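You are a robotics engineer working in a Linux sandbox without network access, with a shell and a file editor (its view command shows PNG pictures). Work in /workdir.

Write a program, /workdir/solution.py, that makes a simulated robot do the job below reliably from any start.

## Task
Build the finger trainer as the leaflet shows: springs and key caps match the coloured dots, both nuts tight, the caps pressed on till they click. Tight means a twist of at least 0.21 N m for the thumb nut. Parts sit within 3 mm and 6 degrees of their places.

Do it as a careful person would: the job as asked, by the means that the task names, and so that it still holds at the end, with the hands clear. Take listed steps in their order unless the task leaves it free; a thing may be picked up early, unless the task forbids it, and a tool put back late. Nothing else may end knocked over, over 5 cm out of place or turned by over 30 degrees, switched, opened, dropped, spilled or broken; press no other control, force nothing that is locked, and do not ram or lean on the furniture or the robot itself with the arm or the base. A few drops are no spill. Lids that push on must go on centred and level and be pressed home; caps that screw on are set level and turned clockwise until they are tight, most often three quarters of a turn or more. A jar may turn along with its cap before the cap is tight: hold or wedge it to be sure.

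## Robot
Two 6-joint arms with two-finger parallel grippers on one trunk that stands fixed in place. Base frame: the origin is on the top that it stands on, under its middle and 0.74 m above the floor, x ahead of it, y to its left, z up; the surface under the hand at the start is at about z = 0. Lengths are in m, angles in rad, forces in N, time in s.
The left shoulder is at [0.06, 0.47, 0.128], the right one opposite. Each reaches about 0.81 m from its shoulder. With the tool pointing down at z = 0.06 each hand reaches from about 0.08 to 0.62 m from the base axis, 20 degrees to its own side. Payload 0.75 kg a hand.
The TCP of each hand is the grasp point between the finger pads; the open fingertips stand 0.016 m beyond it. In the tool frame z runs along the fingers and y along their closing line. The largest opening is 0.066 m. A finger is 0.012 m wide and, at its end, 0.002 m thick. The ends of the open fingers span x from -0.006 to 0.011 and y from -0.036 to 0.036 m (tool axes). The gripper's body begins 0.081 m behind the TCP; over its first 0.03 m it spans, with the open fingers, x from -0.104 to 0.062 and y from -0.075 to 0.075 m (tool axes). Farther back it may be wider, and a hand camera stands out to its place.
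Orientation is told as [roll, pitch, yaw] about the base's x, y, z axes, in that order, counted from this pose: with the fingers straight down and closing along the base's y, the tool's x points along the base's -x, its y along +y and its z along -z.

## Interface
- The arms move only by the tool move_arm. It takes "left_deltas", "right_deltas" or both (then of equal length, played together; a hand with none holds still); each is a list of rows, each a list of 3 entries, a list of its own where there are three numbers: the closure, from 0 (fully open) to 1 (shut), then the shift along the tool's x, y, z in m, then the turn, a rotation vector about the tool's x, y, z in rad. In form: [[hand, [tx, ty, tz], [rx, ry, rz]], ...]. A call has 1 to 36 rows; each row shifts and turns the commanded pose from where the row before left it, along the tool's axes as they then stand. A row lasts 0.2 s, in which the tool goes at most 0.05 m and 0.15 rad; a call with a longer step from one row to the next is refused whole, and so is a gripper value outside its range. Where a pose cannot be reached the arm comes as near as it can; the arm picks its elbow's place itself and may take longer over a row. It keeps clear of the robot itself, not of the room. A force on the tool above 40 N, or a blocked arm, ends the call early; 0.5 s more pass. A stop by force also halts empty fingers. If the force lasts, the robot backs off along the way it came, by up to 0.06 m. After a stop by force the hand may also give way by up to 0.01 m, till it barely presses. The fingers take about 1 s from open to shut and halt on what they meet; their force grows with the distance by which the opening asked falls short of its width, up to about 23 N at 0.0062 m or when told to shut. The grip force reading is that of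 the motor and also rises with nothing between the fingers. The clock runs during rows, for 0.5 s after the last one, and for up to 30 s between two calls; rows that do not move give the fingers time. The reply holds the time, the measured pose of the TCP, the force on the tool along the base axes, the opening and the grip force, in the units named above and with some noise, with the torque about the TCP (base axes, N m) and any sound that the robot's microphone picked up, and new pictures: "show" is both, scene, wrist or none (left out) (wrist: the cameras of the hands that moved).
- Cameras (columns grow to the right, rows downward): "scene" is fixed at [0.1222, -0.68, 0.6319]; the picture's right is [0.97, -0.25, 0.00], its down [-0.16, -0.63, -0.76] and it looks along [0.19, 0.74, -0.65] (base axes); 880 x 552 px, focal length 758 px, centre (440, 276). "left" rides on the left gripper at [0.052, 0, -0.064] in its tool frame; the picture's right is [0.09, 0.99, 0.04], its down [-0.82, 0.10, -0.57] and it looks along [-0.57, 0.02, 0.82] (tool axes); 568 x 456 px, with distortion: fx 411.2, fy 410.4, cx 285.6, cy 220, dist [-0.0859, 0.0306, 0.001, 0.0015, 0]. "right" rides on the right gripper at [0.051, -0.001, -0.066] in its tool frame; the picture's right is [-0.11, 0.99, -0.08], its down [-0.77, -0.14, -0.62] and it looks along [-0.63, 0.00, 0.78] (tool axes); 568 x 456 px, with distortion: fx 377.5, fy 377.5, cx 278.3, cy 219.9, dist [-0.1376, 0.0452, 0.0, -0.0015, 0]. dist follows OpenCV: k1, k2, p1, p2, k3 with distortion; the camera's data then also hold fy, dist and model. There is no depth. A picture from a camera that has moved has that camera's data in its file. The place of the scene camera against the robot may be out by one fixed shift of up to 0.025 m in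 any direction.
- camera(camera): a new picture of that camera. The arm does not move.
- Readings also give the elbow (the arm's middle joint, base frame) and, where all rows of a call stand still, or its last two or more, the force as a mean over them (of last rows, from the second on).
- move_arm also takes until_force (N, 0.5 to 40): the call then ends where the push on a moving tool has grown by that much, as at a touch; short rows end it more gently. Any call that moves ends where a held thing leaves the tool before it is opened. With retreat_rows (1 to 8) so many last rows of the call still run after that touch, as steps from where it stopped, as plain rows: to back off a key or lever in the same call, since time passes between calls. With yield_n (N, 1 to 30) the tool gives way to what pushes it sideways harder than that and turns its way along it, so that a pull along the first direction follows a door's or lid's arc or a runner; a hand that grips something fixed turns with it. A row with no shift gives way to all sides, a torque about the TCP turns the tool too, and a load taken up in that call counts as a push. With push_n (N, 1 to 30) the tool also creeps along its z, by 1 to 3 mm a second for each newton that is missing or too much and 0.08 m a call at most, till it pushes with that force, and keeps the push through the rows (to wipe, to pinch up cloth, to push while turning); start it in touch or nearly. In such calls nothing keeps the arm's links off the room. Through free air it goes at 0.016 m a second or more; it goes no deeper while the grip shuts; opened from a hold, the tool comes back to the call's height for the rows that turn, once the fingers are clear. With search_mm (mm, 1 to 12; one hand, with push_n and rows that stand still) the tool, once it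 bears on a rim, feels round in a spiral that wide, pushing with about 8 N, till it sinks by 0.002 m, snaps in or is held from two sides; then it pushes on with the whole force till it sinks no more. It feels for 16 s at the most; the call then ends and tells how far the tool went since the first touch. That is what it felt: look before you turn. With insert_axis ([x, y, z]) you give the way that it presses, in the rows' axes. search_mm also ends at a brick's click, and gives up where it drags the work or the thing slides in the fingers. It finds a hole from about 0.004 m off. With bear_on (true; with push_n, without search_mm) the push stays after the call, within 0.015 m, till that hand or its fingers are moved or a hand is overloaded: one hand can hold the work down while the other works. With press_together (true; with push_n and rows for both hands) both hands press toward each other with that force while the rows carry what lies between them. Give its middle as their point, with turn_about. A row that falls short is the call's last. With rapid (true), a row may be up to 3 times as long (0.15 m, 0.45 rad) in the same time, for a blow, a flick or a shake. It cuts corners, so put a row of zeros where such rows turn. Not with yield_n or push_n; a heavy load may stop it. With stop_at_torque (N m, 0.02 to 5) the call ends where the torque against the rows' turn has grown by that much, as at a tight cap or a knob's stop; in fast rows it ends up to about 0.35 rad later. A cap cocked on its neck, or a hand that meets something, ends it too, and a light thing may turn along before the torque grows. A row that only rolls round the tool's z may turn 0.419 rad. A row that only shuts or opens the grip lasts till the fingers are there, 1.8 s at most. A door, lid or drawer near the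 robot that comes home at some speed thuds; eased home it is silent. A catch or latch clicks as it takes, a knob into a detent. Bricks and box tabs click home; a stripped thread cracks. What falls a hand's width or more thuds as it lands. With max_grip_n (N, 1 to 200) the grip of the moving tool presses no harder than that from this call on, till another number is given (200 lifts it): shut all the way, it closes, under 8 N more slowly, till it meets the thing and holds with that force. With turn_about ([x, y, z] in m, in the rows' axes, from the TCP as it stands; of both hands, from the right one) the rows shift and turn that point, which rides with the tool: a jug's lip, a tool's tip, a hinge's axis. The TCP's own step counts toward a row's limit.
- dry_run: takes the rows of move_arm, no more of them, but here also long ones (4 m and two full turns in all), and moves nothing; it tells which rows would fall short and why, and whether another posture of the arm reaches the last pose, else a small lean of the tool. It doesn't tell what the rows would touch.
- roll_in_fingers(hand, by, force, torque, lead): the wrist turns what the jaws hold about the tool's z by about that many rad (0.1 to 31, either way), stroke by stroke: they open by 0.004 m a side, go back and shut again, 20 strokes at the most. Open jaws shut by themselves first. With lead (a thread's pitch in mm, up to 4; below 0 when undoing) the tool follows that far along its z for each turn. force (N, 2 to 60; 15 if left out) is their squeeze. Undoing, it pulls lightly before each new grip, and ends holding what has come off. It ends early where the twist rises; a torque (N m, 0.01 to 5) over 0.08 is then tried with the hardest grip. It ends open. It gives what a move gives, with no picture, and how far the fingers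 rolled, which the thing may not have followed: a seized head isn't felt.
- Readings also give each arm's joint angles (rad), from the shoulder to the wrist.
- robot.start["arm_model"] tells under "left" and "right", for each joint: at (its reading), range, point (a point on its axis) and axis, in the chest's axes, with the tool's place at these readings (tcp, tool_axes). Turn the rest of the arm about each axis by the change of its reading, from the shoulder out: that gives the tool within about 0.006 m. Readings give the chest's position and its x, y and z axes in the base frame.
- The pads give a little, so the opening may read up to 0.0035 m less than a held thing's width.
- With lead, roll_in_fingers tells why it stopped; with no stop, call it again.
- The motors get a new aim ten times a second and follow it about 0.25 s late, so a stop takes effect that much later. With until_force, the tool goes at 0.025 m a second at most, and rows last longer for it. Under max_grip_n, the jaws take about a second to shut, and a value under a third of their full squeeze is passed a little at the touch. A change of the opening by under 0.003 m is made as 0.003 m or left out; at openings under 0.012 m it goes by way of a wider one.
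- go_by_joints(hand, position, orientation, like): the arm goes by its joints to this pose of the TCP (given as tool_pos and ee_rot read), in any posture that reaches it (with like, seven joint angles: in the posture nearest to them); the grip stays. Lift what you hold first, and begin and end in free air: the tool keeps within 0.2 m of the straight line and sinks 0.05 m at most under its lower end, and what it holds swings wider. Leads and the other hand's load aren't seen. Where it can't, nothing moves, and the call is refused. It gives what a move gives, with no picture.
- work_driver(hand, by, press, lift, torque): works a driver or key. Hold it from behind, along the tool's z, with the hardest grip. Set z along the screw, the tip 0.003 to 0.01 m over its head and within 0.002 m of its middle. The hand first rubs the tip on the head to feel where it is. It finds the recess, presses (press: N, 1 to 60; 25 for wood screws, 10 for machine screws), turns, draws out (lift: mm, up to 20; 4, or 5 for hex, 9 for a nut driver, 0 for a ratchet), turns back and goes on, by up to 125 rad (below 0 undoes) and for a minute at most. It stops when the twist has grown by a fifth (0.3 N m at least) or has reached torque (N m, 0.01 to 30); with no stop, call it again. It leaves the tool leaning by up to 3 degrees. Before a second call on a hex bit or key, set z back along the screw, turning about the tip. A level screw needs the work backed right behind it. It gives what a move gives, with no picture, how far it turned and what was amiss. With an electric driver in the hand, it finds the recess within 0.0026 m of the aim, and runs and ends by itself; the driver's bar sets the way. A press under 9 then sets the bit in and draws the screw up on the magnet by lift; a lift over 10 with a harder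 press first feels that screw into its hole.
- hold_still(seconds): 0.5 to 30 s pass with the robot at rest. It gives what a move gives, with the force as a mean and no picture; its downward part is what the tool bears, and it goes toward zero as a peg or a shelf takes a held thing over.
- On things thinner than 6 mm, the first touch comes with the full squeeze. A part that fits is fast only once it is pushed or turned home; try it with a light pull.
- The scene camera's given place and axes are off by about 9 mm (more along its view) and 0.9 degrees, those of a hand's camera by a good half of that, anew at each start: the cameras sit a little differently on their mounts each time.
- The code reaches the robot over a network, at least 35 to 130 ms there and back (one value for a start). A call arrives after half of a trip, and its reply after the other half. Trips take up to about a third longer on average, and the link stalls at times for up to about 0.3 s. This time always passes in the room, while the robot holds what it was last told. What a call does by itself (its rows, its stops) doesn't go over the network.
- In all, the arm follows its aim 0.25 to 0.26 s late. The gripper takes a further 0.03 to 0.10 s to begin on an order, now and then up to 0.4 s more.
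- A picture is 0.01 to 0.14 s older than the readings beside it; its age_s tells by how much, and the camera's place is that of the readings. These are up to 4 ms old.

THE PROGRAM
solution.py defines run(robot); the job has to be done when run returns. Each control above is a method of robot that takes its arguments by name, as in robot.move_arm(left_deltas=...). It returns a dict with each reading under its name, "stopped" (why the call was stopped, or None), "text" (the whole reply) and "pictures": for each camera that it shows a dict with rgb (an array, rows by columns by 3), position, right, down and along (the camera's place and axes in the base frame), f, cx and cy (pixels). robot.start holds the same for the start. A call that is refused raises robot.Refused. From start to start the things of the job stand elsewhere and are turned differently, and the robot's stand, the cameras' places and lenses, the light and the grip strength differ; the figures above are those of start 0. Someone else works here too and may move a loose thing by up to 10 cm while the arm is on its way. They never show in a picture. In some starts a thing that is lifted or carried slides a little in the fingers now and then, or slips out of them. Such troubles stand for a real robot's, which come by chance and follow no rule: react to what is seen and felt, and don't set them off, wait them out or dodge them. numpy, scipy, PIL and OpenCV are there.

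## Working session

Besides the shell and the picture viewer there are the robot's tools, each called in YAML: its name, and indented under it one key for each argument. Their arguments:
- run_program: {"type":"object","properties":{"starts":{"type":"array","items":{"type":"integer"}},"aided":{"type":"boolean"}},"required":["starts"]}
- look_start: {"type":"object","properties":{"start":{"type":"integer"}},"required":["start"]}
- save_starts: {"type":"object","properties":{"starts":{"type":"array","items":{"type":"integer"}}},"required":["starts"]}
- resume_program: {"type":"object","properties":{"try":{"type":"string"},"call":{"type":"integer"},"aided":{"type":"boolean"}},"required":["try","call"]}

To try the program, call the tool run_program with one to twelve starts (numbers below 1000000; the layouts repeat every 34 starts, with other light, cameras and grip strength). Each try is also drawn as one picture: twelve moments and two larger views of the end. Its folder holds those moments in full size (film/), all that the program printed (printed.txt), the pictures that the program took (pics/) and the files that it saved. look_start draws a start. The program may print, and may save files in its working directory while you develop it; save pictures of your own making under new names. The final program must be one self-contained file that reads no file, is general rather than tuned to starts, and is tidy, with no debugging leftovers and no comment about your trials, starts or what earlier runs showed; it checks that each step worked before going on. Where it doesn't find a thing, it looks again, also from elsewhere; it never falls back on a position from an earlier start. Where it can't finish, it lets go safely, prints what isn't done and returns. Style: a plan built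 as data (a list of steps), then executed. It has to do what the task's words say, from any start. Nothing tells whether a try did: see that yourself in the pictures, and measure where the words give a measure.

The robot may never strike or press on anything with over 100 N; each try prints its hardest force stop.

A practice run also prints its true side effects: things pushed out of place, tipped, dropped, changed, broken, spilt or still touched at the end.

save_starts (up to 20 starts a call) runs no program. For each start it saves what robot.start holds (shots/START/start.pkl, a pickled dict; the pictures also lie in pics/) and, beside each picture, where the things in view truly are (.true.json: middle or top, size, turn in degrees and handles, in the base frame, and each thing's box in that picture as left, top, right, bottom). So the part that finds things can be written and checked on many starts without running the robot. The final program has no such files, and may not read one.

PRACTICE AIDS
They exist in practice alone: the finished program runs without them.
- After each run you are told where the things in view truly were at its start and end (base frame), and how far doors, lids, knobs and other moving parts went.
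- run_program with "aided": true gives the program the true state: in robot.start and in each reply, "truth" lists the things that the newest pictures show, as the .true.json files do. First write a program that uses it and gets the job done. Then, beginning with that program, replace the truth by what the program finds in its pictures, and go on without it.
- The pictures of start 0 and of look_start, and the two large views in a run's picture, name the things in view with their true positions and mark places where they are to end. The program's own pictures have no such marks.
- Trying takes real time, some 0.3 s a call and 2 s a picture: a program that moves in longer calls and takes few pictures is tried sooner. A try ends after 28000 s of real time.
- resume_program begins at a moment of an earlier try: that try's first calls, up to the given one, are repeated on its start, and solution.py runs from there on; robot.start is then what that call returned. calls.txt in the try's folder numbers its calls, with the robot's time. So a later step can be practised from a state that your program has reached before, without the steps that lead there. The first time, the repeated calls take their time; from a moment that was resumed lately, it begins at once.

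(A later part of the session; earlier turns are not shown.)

View /workdir/view/m0.png

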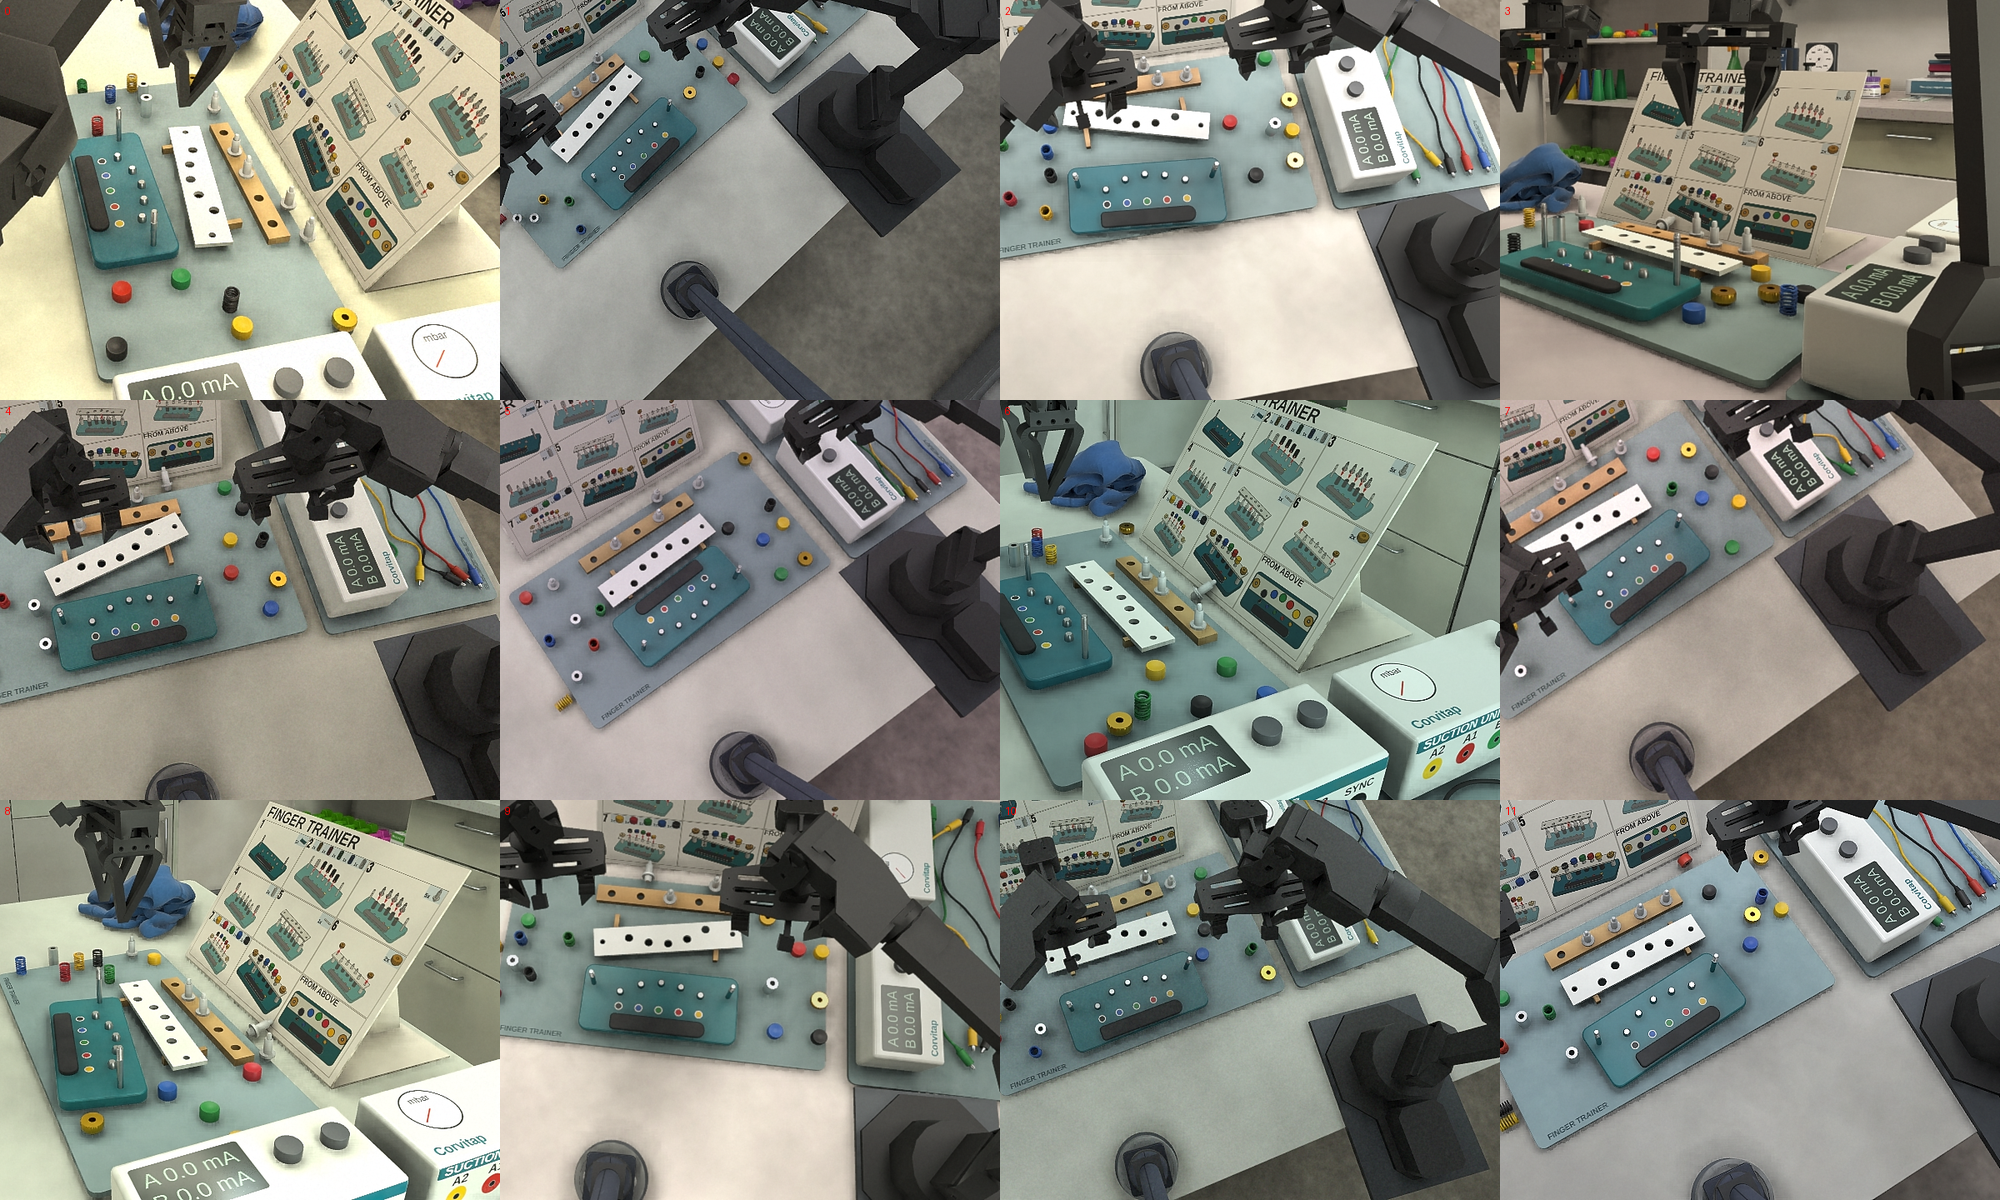

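View /workdir/view/m1.png

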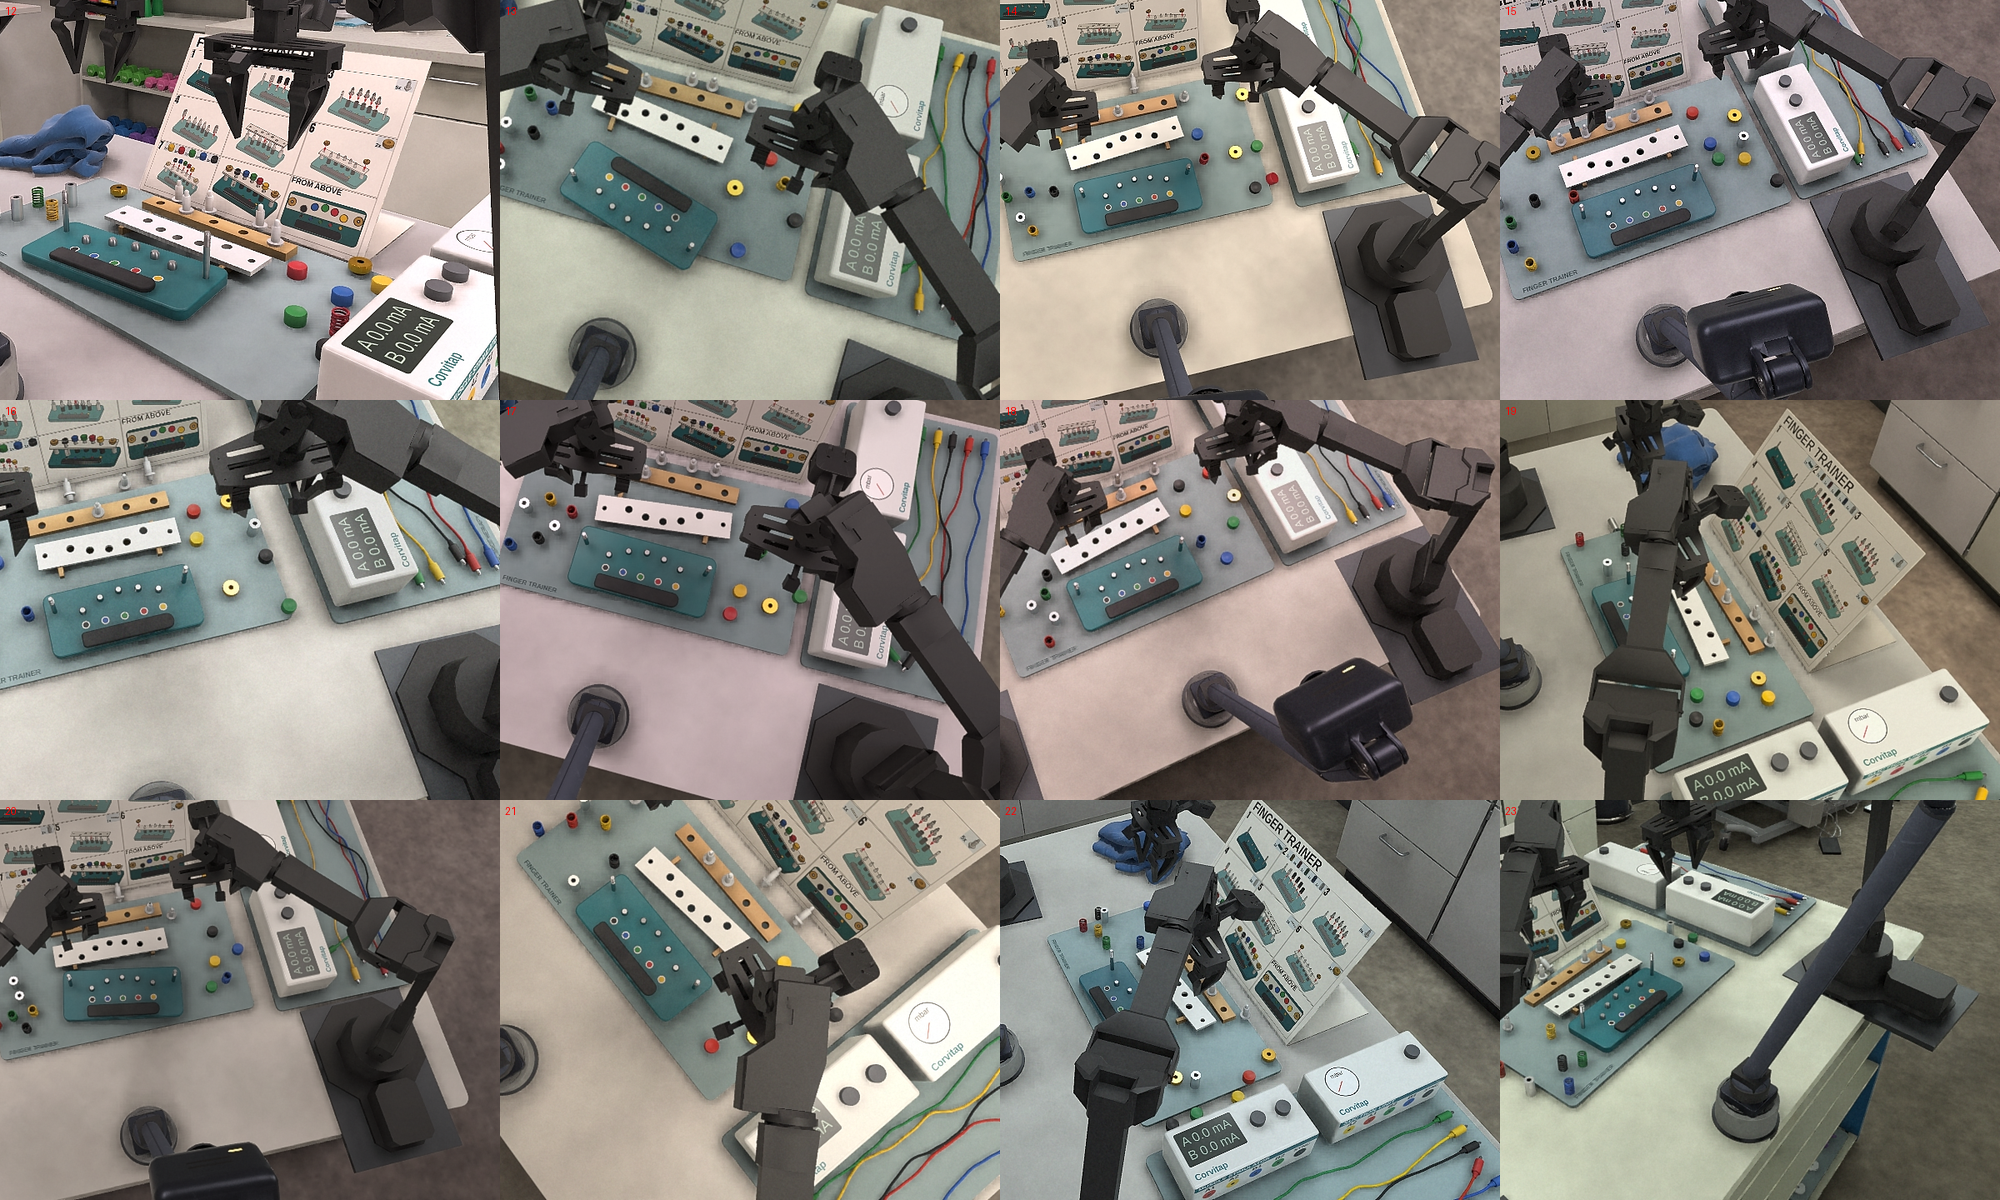

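View /workdir/view/m2.png

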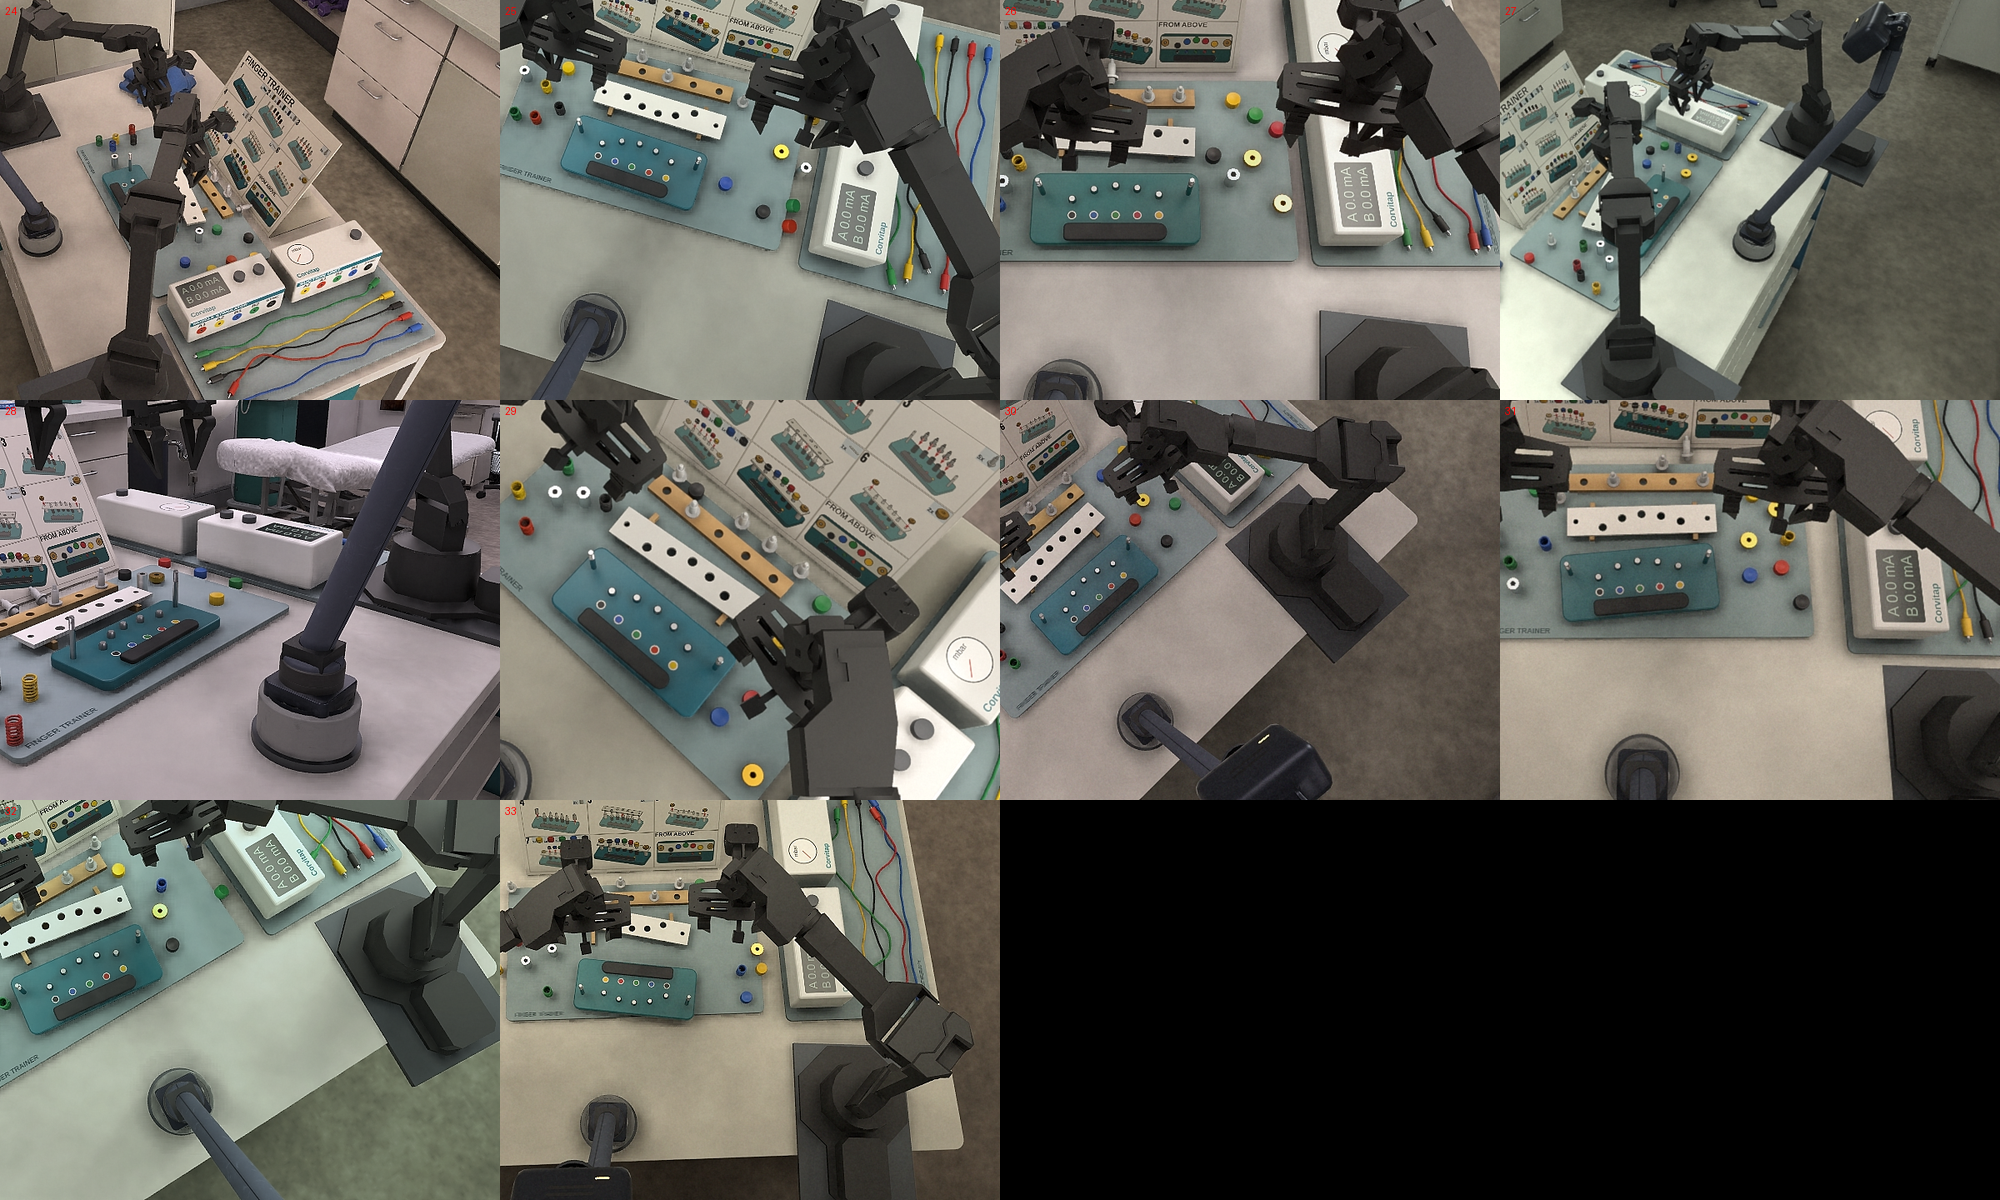

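```bash
cd /workdir; cat > solution.py <<'E'
import numpy as np, time, pickle, os
from scipy.spatial.transform import Rotation as Rot
R0=np.diag([-1.,1,-1])
def Rof(rpy): return Rot.from_euler('xyz',rpy).as_matrix()@R0
LOG=[]
class Arm:
    def __init__(s,robot,n):
        s.r=robot;s.n=n;s.take(robot.start);s.cp=s.p.copy();s.cR=s.R.copy();s.g=0
    def take(s,o):
        s.p=np.array(o[s.n+'_tool_pos']);s.R=Rof(o[s.n+'_ee_rot']);s.o=o
    def go(s,p,R,g=None,show=None,**kw):
        if g is not None: s.g=g
        p=np.array(p,float)
        rv=Rot.from_matrix(s.cR.T@R).as_rotvec()
        n=int(max(1,np.ceil(np.linalg.norm(p-s.cp)/0.03),np.ceil(np.linalg.norm(rv)/0.12)))
        rows=[];Rc=s.cR
        for i in range(n):
            rows.append([s.g,list(Rc.T@(p-s.cp)/n),list(rv/n)]);Rc=Rc@Rot.from_rotvec(rv/n).as_matrix()
        if show: kw['show']=show
        t=time.time()
        o=s.r.move_arm(**{s.n+'_deltas':rows},**kw)
        s.cp=p;s.cR=R;s.take(o)
        print(s.n,'cmd',p.round(4),'err mm',((s.p-p)*1e3).round(1),'rot err deg',np.degrees(Rot.from_matrix(s.R@R.T).as_rotvec()).round(2),'F',o[s.n+'_ft_force'],'clock',o['clock'],'real %.2f'%(time.time()-t),o['stopped'])
        LOG.append((s.n,p,R,o))
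        return o
def run(robot):
    print(os.getcwd(),os.listdir('.'))
    print([a for a in dir(robot) if not a.startswith('_')])
    L=Arm(robot,'left');R=Arm(robot,'right')
    R.go([0.25,-0.3,0.3],Rof([0,0,0]),g=1,show='wrist')
    o=L.go([0.25,-0.05,0.2],Rof([0,0,0]),show='both');print(o['text']);print(o.keys())
    for i in range(3): L.go([0.25,-0.05,0.2],Rof([0,0,0]))
    for i in range(1,12): L.go([0.25+0.001*i,-0.05,0.2],Rof([0,0,0]))
    for i in range(10,-1,-1): L.go([0.25+0.001*i,-0.05,0.2],Rof([0,0,0]))
    L.go([0.27,-0.05,0.2],Rof([0,0.6,0]),show='wrist')
    L.go([0.38,-0.05,0.2],Rof([0,0.5,0]),show='wrist')
    L.go([0.25,-0.05,0.12],Rof([0,0,0]),show='wrist')
    L.go([0.27,-0.05,0.08],Rof([0,0,0]),show='wrist')
    L.go([0.27,-0.05,0.13],Rof([0,0,0]),g=0.5,show='wrist')
    L.go([0.27,0.055,0.13],Rof([0,0,0]),g=1,show='wrist')
    L.go([0.27,0.055,0.13],Rof([0,0,0]),g=0)
    L.go([0.31,0.16,0.09],Rof([0,0,0]),show='wrist')
    L.go([0.40,-0.03,0.13],Rof([0,0,0]))
    o=L.go([0.40,-0.03,0.09],Rof([0,0,0]),show='both')
    print(o.get('truth'))
    o=L.go([0.41,-0.03,0.09],Rof([0,-0.4,0]),show='both')
    pickle.dump(LOG,open('log.pkl','wb'))
E
```

```text
(no output)
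```

run_program:
  starts: [0]
  aided: true

```text
start 0: the program ran to its end; ended at 40 s after 38 calls; force stops 0; side effects: none; picture: runs/003_start0/film.png
truly, at the start (base frame, m): trainer base middle [0.271, -0.05, 0.048], turned -92.0 degrees; black spring middle [0.353, -0.26, 0.025], turned 111.0 degrees; plunger middle [0.467, 0.108, 0.031], turned 160.0 degrees; blue spring middle [0.312, 0.181, 0.025], turned 39.0 degrees; plunger middle [0.456, -0.007, 0.034], turned -92.0 degrees; green spring middle [0.275, 0.237, 0.009], turned -8.0 degrees; plunger middle [0.455, -0.057, 0.034], turned 47.0 degrees; red spring middle [0.273, 0.101, 0.025], turned 144.0 degrees; plunger middle [0.487, -0.126, 0.031], turned 69.0 degrees; yellow spring middle [0.355, 0.206, 0.025], turned 135.0 degrees; plunger middle [0.487, -0.185, 0.031], turned 53.0 degrees; guide plate middle [0.382, -0.055, 0.025], turned 81.0 degrees; spacer middle [0.365, 0.17, 0.027], turned 88.0 degrees; spacer middle [0.359, 0.131, 0.027], turned 85.0 degrees; black key cap middle [0.212, -0.286, 0.017], turned -162.0 degrees; blue key cap middle [0.308, -0.335, 0.011], turned 154.0 degrees
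truly, at the end (base frame, m): trainer base middle [0.271, -0.05, 0.048], turned -92.0 degrees; black spring middle [0.353, -0.26, 0.025], turned 111.0 degrees; plunger middle [0.467, 0.108, 0.031], turned 160.0 degrees; blue spring middle [0.312, 0.181, 0.025], turned 39.0 degrees; plunger middle [0.456, -0.007, 0.034], turned -92.0 degrees; green spring middle [0.275, 0.237, 0.009], turned -8.0 degrees; plunger middle [0.455, -0.057, 0.034], turned 47.0 degrees; red spring middle [0.273, 0.101, 0.025], turned 144.0 degrees; plunger middle [0.487, -0.126, 0.031], turned 69.0 degrees; plunger middle [0.487, -0.185, 0.031], turned 53.0 degrees; guide plate middle [0.382, -0.055, 0.025], turned 81.0 degrees; black key cap middle [0.212, -0.286, 0.017], turned -162.0 degrees; blue key cap middle [0.308, -0.335, 0.011], turned 154.0 degrees; green key cap middle [0.309, -0.211, 0.017], turned 114.0 degrees; red key cap middle [0.235, -0.212, 0.017], turned 162.0 degrees; yellow key cap middle [0.353, -0.294, 0.017], turned -93.0 degrees
err deg [ -0.86 -26.24  -0.04] F [-0.1, -1.6, 3.5] clock 38.8 real 1.58 None
[{'name': 'trainer base', 'centre': [0.271, -0.05, 0.048], 'size': [0.248, 0.109, 0.076], 'yaw': -92.0, 'tilt': 0, 'foot_top_z': [0.01, 0.086]}, {'name': 'black spring', 'centre': [0.353, -0.26, 0.025], 'size': [0.018, 0.018, 0.03], 'yaw': 111.0, 'tilt': 0, 'foot_top_z': [0.01, 0.039]}, {'name': 'plunger', 'centre': [0.467, 0.108, 0.031], 'size': [0.022, 0.022, 0.043], 'yaw': 160.0, 'tilt': 0, 'foot_top_z': [0.01, 0.052]}, {'name': 'blue spring', 'centre': [0.312, 0.181, 0.025], 'size': [0.018, 0.018, 0.03], 'yaw': 39.0, 'tilt': 0, 'foot_top_z': [0.01, 0.039]}, {'name': 'plunger', 'centre': [0.456, -0.007, 0.034], 'size': [0.022, 0.022, 0.043], 'yaw': -92.0, 'tilt':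 0, 'foot_top_z': [0.013, 0.055]}, {'name': 'green spring', 'centre': [0.275, 0.237, 0.009], 'size': [0.018, 0.018, 0.03], 'yaw': -8.0, 'tilt': 90, 'foot_top_z': [-0.003, 0.02]}, {'name': 'plunger', 'centre': [0.455, -0.057, 0.034], 'size': [0.022, 0.022, 0.043], 'yaw': 47.0, 'tilt': 0, 'foot_top_z': [0.013, 0.055]}, {'name': 'red spring', 'centre': [0.273, 0.101, 0.025], 'size': [0.018, 0.018, 0.03], 'yaw': 144.0, 'tilt': 0, 'foot_top_z': [0.01, 0.039]}, {'name': 'plunger', 'centre': [0.487, -0.126, 0.031], 'size': [0.022, 0.022, 0.043], 'yaw': 69.0, 'tilt': 0, 'foot_top_z': [0.01, 0.052]}, {'name': 'plunger', 'centre': [0.487, -0.185, 0.031], 'size': [0.022, 0.022, 0.043], 'yaw': 53.0, 'tilt': 0, 'foot_top_z': [0.01, 0.052]}, {'name': 'guide plate', 'centre': [0.382, -0.055, 0.025], 'size': [0.242, 0.048, 0.006], 'yaw': 81.0, 'tilt': 0, 'foot_top_z': [0.022, 0.028]}, {'name': 'spacer', 'centre': [0.359, 0.131, 0.027], 'size': [0.018, 0.018, 0.035], 'yaw': 85.0, 'tilt': 0, 'foot_top_z': [0.01, 0.044]}, {'name': 'black key cap', 'centre': [0.212, -0.286, 0.017], 'size': [0.024, 0.024, 0.014], 'yaw': -162.0, 'tilt': 0, 'foot_top_z': [0.01, 0.024]}, {'name': 'blue key cap', 'centre': [0.308, -0.335, 0.011], 'size': [0.024, 0.024, 0.014], 'yaw': 154.0, 'tilt': 84, 'foot_top_z': [-0.005, 0.028]}, {'name': 'green key cap', 'centre': [0.309, -0.211, 0.017], 'size': [0.024, 0.024, 0.014], 'yaw': 114.0, 'tilt': 0, 'foot_top_z': [0.01, 0.024]}, {'name': 'red key cap', 'centre': [0.235, -0.212, 0.017], 'size': [0.024, 0.024, 0.014], 'yaw': 162.0, 'tilt': 0, 'foot_top_z': [0.01, 0.024]}]
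left cmd [ 0.41 -0.03  0.09] err mm [-69.2  26.2  26.6] rot err deg [ 1.00e-02 -2.55e+01  5.80e-01] F [1.6, -7.6, 1.7] clock 40.3 real 1.93 None
```

```bash
cd /workdir; ls runs/003_start0 runs/003_start0/pics; cut -c1-200 runs/003_start0/printed.txt; head -5 runs/003_start0/calls.txt | cut -c1-300
```

```text
runs/003_start0:
calls.txt
film
film.png
log.pkl
pics
printed.txt
solution.py

runs/003_start0/pics:
000_left.json
000_left.png
000_right.json
000_right.png
000_scene.json
000_scene.png
001_right.json
001_right.png
002_left.json
002_left.png
002_scene.json
002_scene.png
032_left.json
032_left.png
033_left.json
033_left.png
034_left.json
034_left.png
035_left.json
035_left.png
037_left.json
037_left.png
038_left.json
038_left.png
040_left.json
040_left.png
043_left.json
043_left.png
043_scene.json
043_scene.png
044_left.json
044_left.png
044_scene.json
044_scene.png
/workdir/runs/003_start0 ['.link', 'solution.py', 'printed.txt', 'pics']
['Refused', 'start']
right cmd [ 0.25 -0.3   0.3 ] err mm [ 3.   2.3 -1. ] rot err deg [-0.4   0.4  -0.23] F [5.6, 5.8, 6.6] clock 1.4 real 1.67 None
left cmd [ 0.25 -0.05  0.2 ] err mm [16.  22.3  7.8] rot err deg [-0.23 -0.52 -0.17] F [0.0, 3.7, 0.5] clock 3.3 real 2.50 None
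clock: 3.3
left_tool_pos: [0.266, -0.0277, 0.2078]
left_ee_rot: [-0.004, -0.009, -0.003]
left_ft_force: [0.0, 3.7, 0.5]
left_moment: [-0.24, -0.05, -0.05]
left_grip_width: 0.0659
left_grasp_force: 0.1
left_joint angles: [1.18, 0.887, 0.0, 0.215, -0.007, 2.035, 1.173]
left_elbow: [0.1629, 0.2201, 0.2721]
left hand out of reach, approached as far as the arm can: row 6 (row 6: the arm is stretched; short by 0.027 m and 0.0 rad)
right_tool_pos: [0.2525, -0.2988, 0.2988]
right_ee_rot: [-0.007, 0.007, -0.004]
right_ft_force: [5.1, 6.8, 7.6]
right_moment: [-0.22, 0.18, -0.03]
right_grip_width: 0.0
right_grasp_force: 16.3
right_joint angles: [0.728, -0.302, 0.0, 1.651, 0.0, 1.805, 0.731]
right_elbow: [0.036, -0.492, 0.432]
left joints allow a turn about the tool's z of: [4.189, -1.745]
chest position: [-0.0, -0.0001, 0.128]
chest axes: [[1.0, 0.0, 0.0], [0.0, 1.0, 0.0], [0.0, 0.0, 1.0]]
dict_keys(['stopped', 'text', 'clock', 'left_tool_pos', 'left_ee_rot', 'left_ft_force', 'left_moment', 'left_grip_width', 'left_grasp_force', 'left_joint angles', 'left_elbow', 'left hand out of reach
left cmd [ 0.25 -0.05  0.2 ] err mm [16.  22.2  7.8] rot err deg [-0.23 -0.52 -0.17] F [0.1, 3.0, 1.1] clock 4.2 real 0.69 None
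left cmd [ 0.25 -0.05  0.2 ] err mm [16.  22.2  7.8] rot err deg [-0.23 -0.52 -0.17] F [-0.8, 3.2, 0.9] clock 5.0 real 0.68 None
left cmd [ 0.25 -0.05  0.2 ] err mm [16.  22.2  7.8] rot err deg [-0.23 -0.52 -0.17] F [-0.7, 2.5, 1.0] clock 5.8 real 0.66 None
left cmd [ 0.251 -0.05   0.2  ] err mm [14.9 22.4  7.8] rot err deg [-0.12 -0.4  -0.17] F [-0.3, 1.4, 1.2] clock 6.7 real 0.69 None
left cmd [ 0.252 -0.05   0.2  ] err mm [13.9 22.4  7.8] rot err deg [-0.12 -0.4  -0.17] F [-0.9, 1.4, 1.6] clock 7.5 real 0.66 None
left cmd [ 0.253 -0.05   0.2  ] err mm [13.  22.4  7.8] rot err deg [-0.12 -0.4  -0.17] F [-0.7, 3.0, 1.1] clock 8.3 real 0.64 None
left cmd [ 0.254 -0.05   0.2  ] err mm [12.1 22.1  7.6] rot err deg [-0.23 -0.52 -0.17] F [-1.0, 1.9, 1.5] clock 9.2 real 0.82 None
left cmd [ 0.255 -0.05   0.2  ] err mm [11.8 22.5  7.6] rot err deg [-0.23 -0.52 -0.17] F [-0.9, 1.7, 1.4] clock 10.0 real 0.67 None
left cmd [ 0.256 -0.05   0.2  ] err mm [11.3 23.1  7.6] rot err deg [-0.12 -0.4  -0.17] F [-1.0, 2.1, 1.1] clock 10.9 real 0.63 None
left cmd [ 0.257 -0.05   0.2  ] err mm [11.9 23.7  7.6] rot err deg [-0.12 -0.4  -0.17] F [-1.7, 1.1, 1.6] clock 11.7 real 0.61 None
left cmd [ 0.258 -0.05   0.2  ] err mm [11.6 23.7  7.5] rot err deg [-0.12 -0.4  -0.17] F [-1.1, 1.4, 1.9] clock 12.5 real 0.62 None
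left cmd [ 0.259 -0.05   0.2  ] err mm [10.9 23.9  7.5] rot err deg [-0.12 -0.4  -0.17] F [-0.5, 1.2, 1.1] clock 13.4 real 0.66 None
left cmd [ 0.26 -0.05  0.2 ] err mm [ 9.9 23.9  7.5] rot err deg [-0.12 -0.4  -0.17] F [-1.0, 2.1, 0.9] clock 14.2 real 0.84 None
left cmd [ 0.261 -0.05   0.2  ] err mm [ 9.8 24.7  7.5] rot err deg [-0.12 -0.4  -0.17] F [-0.9, 2.3, 1.4] clock 15.1 real 0.63 None
left cmd [ 0.26 -0.05  0.2 ] err mm [11.  24.7  7.5] rot err deg [-0.12 -0.4  -0.17] F [-1.9, 1.7, 0.6] clock 15.9 real 0.73 None
left cmd [ 0.259 -0.05   0.2  ] err mm [12.  24.7  7.5] rot err deg [-0.12 -0.4  -0.17] F [-0.5, 1.4, 1.4] clock 16.8 real 0.67 None
left cmd [ 0.258 -0.05   0.2  ] err mm [13.  24.7  7.5] rot err deg [-0.12 -0.4  -0.17] F [-1.1, 1.9, 1.3] clock 17.6 real 0.70 None
left cmd [ 0.257 -0.05   0.2  ] err mm [13.8 24.6  7.5] rot err deg [-0.12 -0.4  -0.17] F [-0.6, 0.6, 1.0] clock 18.5 real 0.69 None
left cmd [ 0.256 -0.05   0.2  ] err mm [14.  23.6 -2.1] rot err deg [ 0.97 -0.   -0.23] F [2.1, -1.4, -0.4] clock 19.6 real 1.05 None
left cmd [ 0.255 -0.05   0.2  ] err mm [ 15.   22.3 -13.1] rot err deg [ 2.01  0.51 -0.24] F [3.9, -8.6, -0.2] clock 20.7 real 0.88 None
left cmd [ 0.254 -0.05   0.2  ] err mm [ 14.3  22.1 -12.5] rot err deg [ 2.01  0.4  -0.24] F [4.5, -11.1, 0.1] clock 21.5 real 0.69 None
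left cmd [ 0.253 -0.05   0.2  ] err mm [ 14.5  22.1 -12.5] rot err deg [ 2.01  0.4  -0.24] F [5.4, -12.8, 2.8] clock 22.4 real 0.72 None
left cmd [ 0.252 -0.05   0.2  ] err mm [ 14.7  22.1 -12.5] rot err deg [ 2.01  0.4  -0.12] F [6.4, -14.8, 3.6] clock 23.2 real 0.67 None
left cmd [ 0.251 -0.05   0.2  ] err mm [ 14.3  22.1 -12.4] rot err deg [ 2.01  0.4  -0.12] F [3.0, -6.3, -0.8] clock 24.0 real 0.67 None
left cmd [ 0.25 -0.05  0.2 ] err mm [ 14.1  22.3 -12. ] rot err deg [ 2.01  0.4  -0.12] F [6.5, -15.6, 4.2] clock 24.9 real 0.85 None
left cmd [ 0.27 -0.05  0.2 ] err mm [-6.4 24.6  6.6] rot err deg [ -0.47 -31.97  -0.15] F [-3.3, 7.1, -1.7] clock 25.7 real 1.11 None
left cmd [ 0.38 -0.05  0.2 ] err mm [-115.2   25.5    7.9] rot err deg [ -0.44 -26.24  -0.12] F [-3.3, 5.6, 0.1] clock 26.6 real 1.11 None
left cmd [ 0.25 -0.05  0.12] err mm [-65.2  27.5 -49.2] rot err deg [  0.74 -25.9   -0.04] F [0.7, -7.5, 0.8] clock 28.6 real 2.06 None
left cmd [ 0.27 -0.05  0.08] err mm [-53.7  24.5 -25.4] rot err deg [ -0.7  -26.19   0.21] F [0.6, -2.0, 3.9] clock 29.7 real 1.24 None
left cmd [ 0.27 -0.05  0.13] err mm [-72.4  29.2 -55.2] rot err deg [  1.73 -26.13  -0.13] F [1.1, 0.4, -5.1] clock 30.9 real 1.39 None
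left cmd [0.27  0.055 0.13 ] err mm [-76.   25.3 -44.5] rot err deg [  0.83 -26.25  -0.34] F [1.3, -10.1, -1.5] clock 32.3 real 2.07 None
left cmd [0.27  0.055 0.13 ] err mm [-76.1  26.9 -44.3] rot err deg [  0.8  -26.25  -0.45] F [1.7, -7.5, -2.0] clock 34.0 real 1.20 None
left cmd [0.31 0.16 0.09] err mm [-62.9  24.9 -20.7] rot err deg [ 3.700e-01 -2.601e+01 -2.000e-02] F [2.4, -8.9, -1.1] clock 35.5 real 1.66 None
left cmd [ 0.4  -0.03  0.13] err mm [-86.1  28.8  22.4] rot err deg [ -0.55 -26.3    0.14] F [-3.3, 11.5, -2.8] clock 37.8 real 1.75 None
left cmd [ 0.4  -0.03  0.09] err mm [-70.9  24.6  32.4] rot err deg [ -0.86 -26.24  -0.04] F [-0.1, -1.6, 3.5] clock 38.8 real 1.58 None
[{'name': 'trainer base', 'centre': [0.271, -0.05, 0.048], 'size': [0.248, 0.109, 0.076], 'yaw': -92.0, 'tilt': 0, 'foot_top_z': [0.01, 0.086]}, {'name': 'black spring', 'centre': [0.353, -0.26, 0.025
left cmd [ 0.41 -0.03  0.09] err mm [-69.2  26.2  26.6] rot err deg [ 1.00e-02 -2.55e+01  5.80e-01] F [1.6, -7.6, 1.7] clock 40.3 real 1.93 None
1 1.4 s move_arm
2 3.3 s move_arm
3 4.2 s move_arm
4 5.0 s move_arm
5 5.8 s move_arm
```

View /workdir/runs/003_start0/film.png

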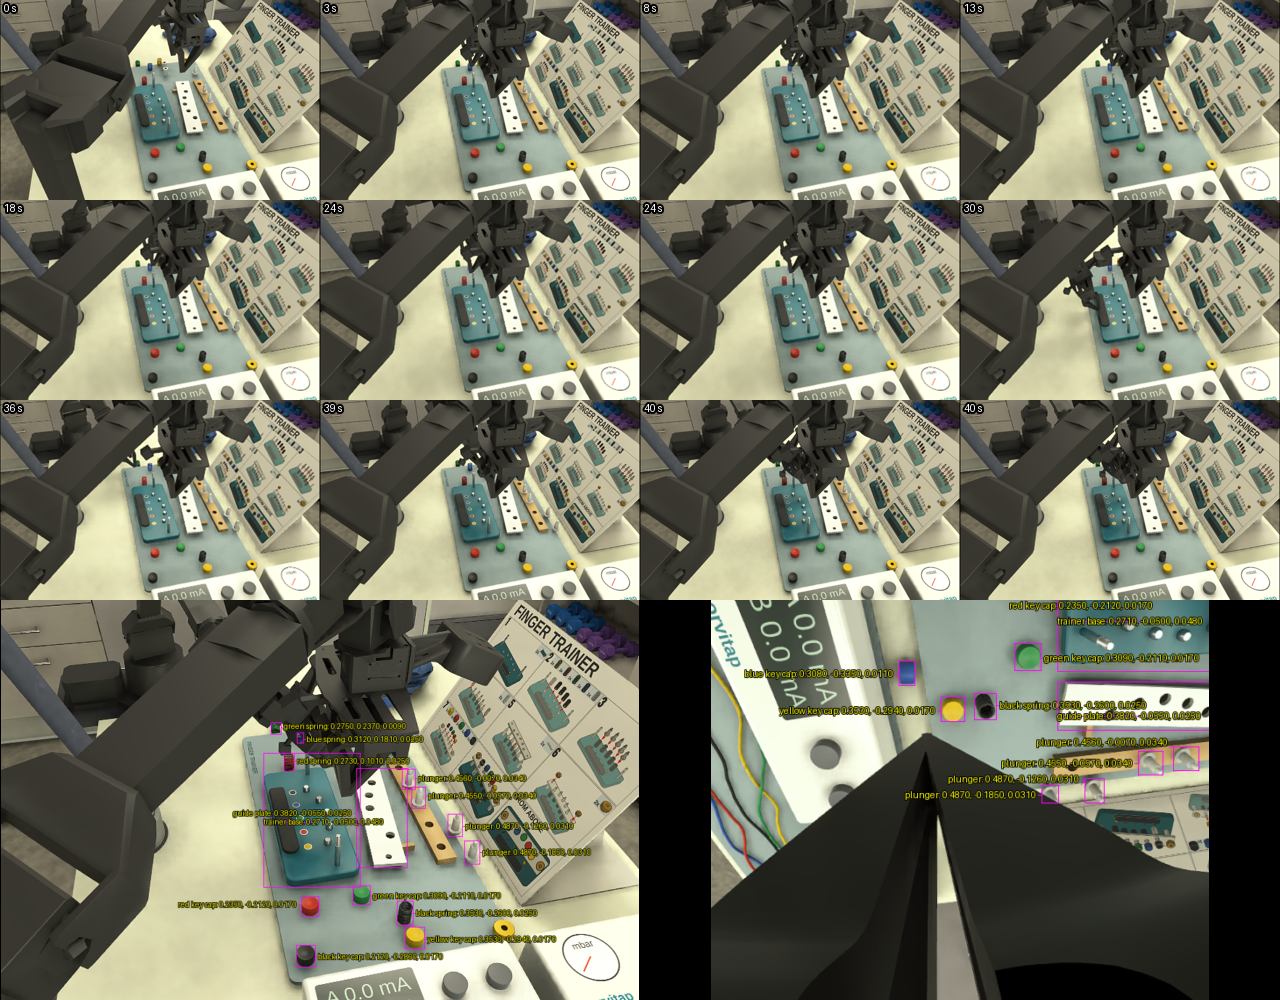

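```bash
cd /workdir; cat > dev/kin.py <<'E'
import numpy as np, time, pickle, os
from scipy.spatial.transform import Rotation as Rot
R0=np.diag([-1.,1,-1])
def Rof(rpy): return Rot.from_euler('xyz',rpy).as_matrix()@R0
def rx(a): c,s=np.cos(a),np.sin(a);return np.array([[1,0,0],[0,c,-s],[0,s,c]])
def ry(a): c,s=np.cos(a),np.sin(a);return np.array([[c,0,s],[0,1,0],[-s,0,c]])
def rz(a): c,s=np.cos(a),np.sin(a);return np.array([[c,-s,0],[s,c,0],[0,0,1]])
SIDE={'left':1,'right':-1}
def fk(n,q7):
    s=SIDE[n];q=np.array(q7)[[0,1,3,4,5,6]]
    p=np.array([0.06,0.47*s,0.128]);R=rz(-s*q[0])@ry(q[1])
    p=p+R@[0.06,0,0.3];R=R@ry(q[2])
    p=p+R@[0,0,0.3];R=R@rz(-s*q[3])@ry(q[4])@rz(-s*q[5])
    return p+R@[0,0,0.1997],R
def ik(n,p,R):
    s=SIDE[n]
    w=p-R[:,2]*0.1997-[0.06,0.47*s,0.128]
    a=np.arctan2(w[1],w[0]);r=np.hypot(w[0],w[1]);d=np.linalg.norm(w)
    L1=np.hypot(.06,.3);L2=.3;o=np.arctan2(.06,.3)
    c=(d*d-L1*L1-L2*L2)/(2*L1*L2)
    if abs(c)>1: return None
    e=np.arccos(c)
    q2=np.arctan2(r,w[2])-np.arctan2(L2*np.sin(e),L1+L2*c)-o;q3=e+o
    M=(rz(a)@ry(q2+q3)).T@R
    q5=np.arccos(M[2,2]);q4=np.arctan2(M[1,2],M[0,2]);q6=np.arctan2(M[2,1],-M[2,0])
    return np.array([-s*a,q2,0,q3,-s*q4,q5,-s*q6])
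def wd(n,p,R): return np.linalg.norm(p-R[:,2]*0.1997-[0.06,0.47*SIDE[n],0.128])
def ori(yaw,pitch=0): return rz(np.radians(yaw))@ry(np.radians(pitch))@R0
LOG=[]
class Arm:
    def __init__(s,robot,n):
        s.r=robot;s.n=n;s.take(robot.start);s.cp=s.p.copy();s.cR=s.R.copy();s.g=0
    def take(s,o):
        s.p=np.array(o[s.n+'_tool_pos']);s.R=Rof(o[s.n+'_ee_rot']);s.o=o
    def go(s,p,R,g=None,show=None,nmin=1,still=0,**kw):
        if g is not None: s.g=g
        p=np.array(p,float)
        if wd(s.n,p,R)>0.598: print('skip',p,wd(s.n,p,R));return
        rv=Rot.from_matrix(s.cR.T@R).as_rotvec()
        n=int(max(nmin,np.ceil(np.linalg.norm(p-s.cp)/0.03),np.ceil(np.linalg.norm(rv)/0.14)))
        rows=[];Rc=s.cR
        for i in range(n):
            rows.append([s.g,list(Rc.T@(p-s.cp)/n),list(rv/n)]);Rc=Rc@Rot.from_rotvec(rv/n).as_matrix()
        rows+=[[s.g,[0,0,0],[0,0,0]]]*still
        if show: kw['show']=show
        t=time.time()
        o=s.r.move_arm(**{s.n+'_deltas':rows},**kw)
        s.cp=p;s.cR=R;s.take(o)
        print(s.n[0],(p*1e3).round(1),'err',((s.p-p)*1e3).round(1),np.degrees(Rot.from_matrix(s.R@R.T).as_rotvec()).round(1),'dq',((np.array(o[s.n+'_joint angles'])-ik(s.n,p,R))*1e3).round(0)[[0,1,3,4,5,6]],'F',o[s.n+'_ft_force'],o['clock'],'%.1f'%(time.time()-t),o['stopped'])
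        LOG.append((s.n,p,R,o))
        return o
E
python3 - <<'E'
import sys; sys.path.insert(0,'/workdir/dev')
from kin import *
np.set_printoptions(suppress=True,linewidth=200)
for n,p,R,o in pickle.load(open('/workdir/runs/003_start0/log.pkl','rb'))[::4]:
    for n in SIDE:
        P,Q=fk(n,o[n+'_joint angles']); print(n,((P-o[n+'_tool_pos'])*1e3).round(1),(Rot.from_matrix(Q.T@Rof(o[n+'_ee_rot'])).as_rotvec()*1e3).round(1), wd(n,P,Q).round(4))
E
cat dev/kin.py > solution.py; cat >> solution.py <<'E'
def run(robot):
    np.set_printoptions(suppress=True,linewidth=200)
    L=Arm(robot,'left');R=Arm(robot,'right')
    R.go([0.25,-0.3,0.3],ori(0))
    P=np.array([0.28,0.03,0.15]);Q=ori(0)
    L.go(P,Q,show='wrist')
    for i in range(3): L.go(P,Q)
    for ax in range(3):
        e=np.eye(3)[ax]
        for i in list(range(1,7))+list(range(5,-1,-1)): L.go(P+e*0.001*i,Q)
    for d in ([.02,0,0],[0,.02,0],[0,0,.02],[-.02,0,0],[0,-.02,0],[0,0,-.02]):
        L.go(P+d,Q);L.go(P,Q);L.go(P,Q,still=5)
    pickle.dump(LOG,open('log.pkl','wb'))
E
```

```text
left [ 0.6 -0.2 -0.8] [ 1.6 -1.5  0. ] 0.571
right [-0.   0.4 -0.1] [-0.6 -1.5  3. ] 0.4534
left [ 0.5 -0.  -0.4] [ 1.2 -1.1 -0.8] 0.6059
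right [ 0.3  0.6 -0.2] [-1.3 -2.2  1. ] 0.4528
left [ 0.4 -0.1  0.3] [-0.6 -0.3 -0.8] 0.6059
right [ 0.3  0.6 -0.2] [-1.3 -2.2  1. ] 0.4528
left [0.2 0.2 0.4] [-0.7  0.9 -0.8] 0.6059
right [ 0.3  0.6 -0.2] [-1.3 -2.2  1. ] 0.4528
left [-0.1 -0.6 -0.6] [ 1.2  0.1 -2.8] 0.6059
right [ 0.3  0.6 -0.2] [-1.3 -2.2  1. ] 0.4528
left [ 0.1 -0.3  0.4] [-0.4 -0.3  0.1] 0.6059
right [ 0.3  0.6 -0.2] [-1.3 -2.2  1. ] 0.4528
left [-0.2 -0.  -0.7] [ 1.1 -1.  -2.2] 0.6044
right [0.  0.4 0.3] [ 0.  -0.7  1. ] 0.4528
left [ 0.4 -0.3 -0.6] [ 0.1 -0.8  1. ] 0.6058
right [0.  0.4 0.3] [ 0.  -0.7  2. ] 0.4528
left [ 0.3 -0.4 -0.3] [ 0.9 -0.3 -1.7] 0.4183
right [0.  0.4 0.3] [ 0.  -0.7  1. ] 0.4528
left [ 0.6 -0.5 -0.2] [ 0.  -1.7  1.3] 0.5356
right [0.  0.5 0.3] [ 0.  -0.7  2. ] 0.4528
```

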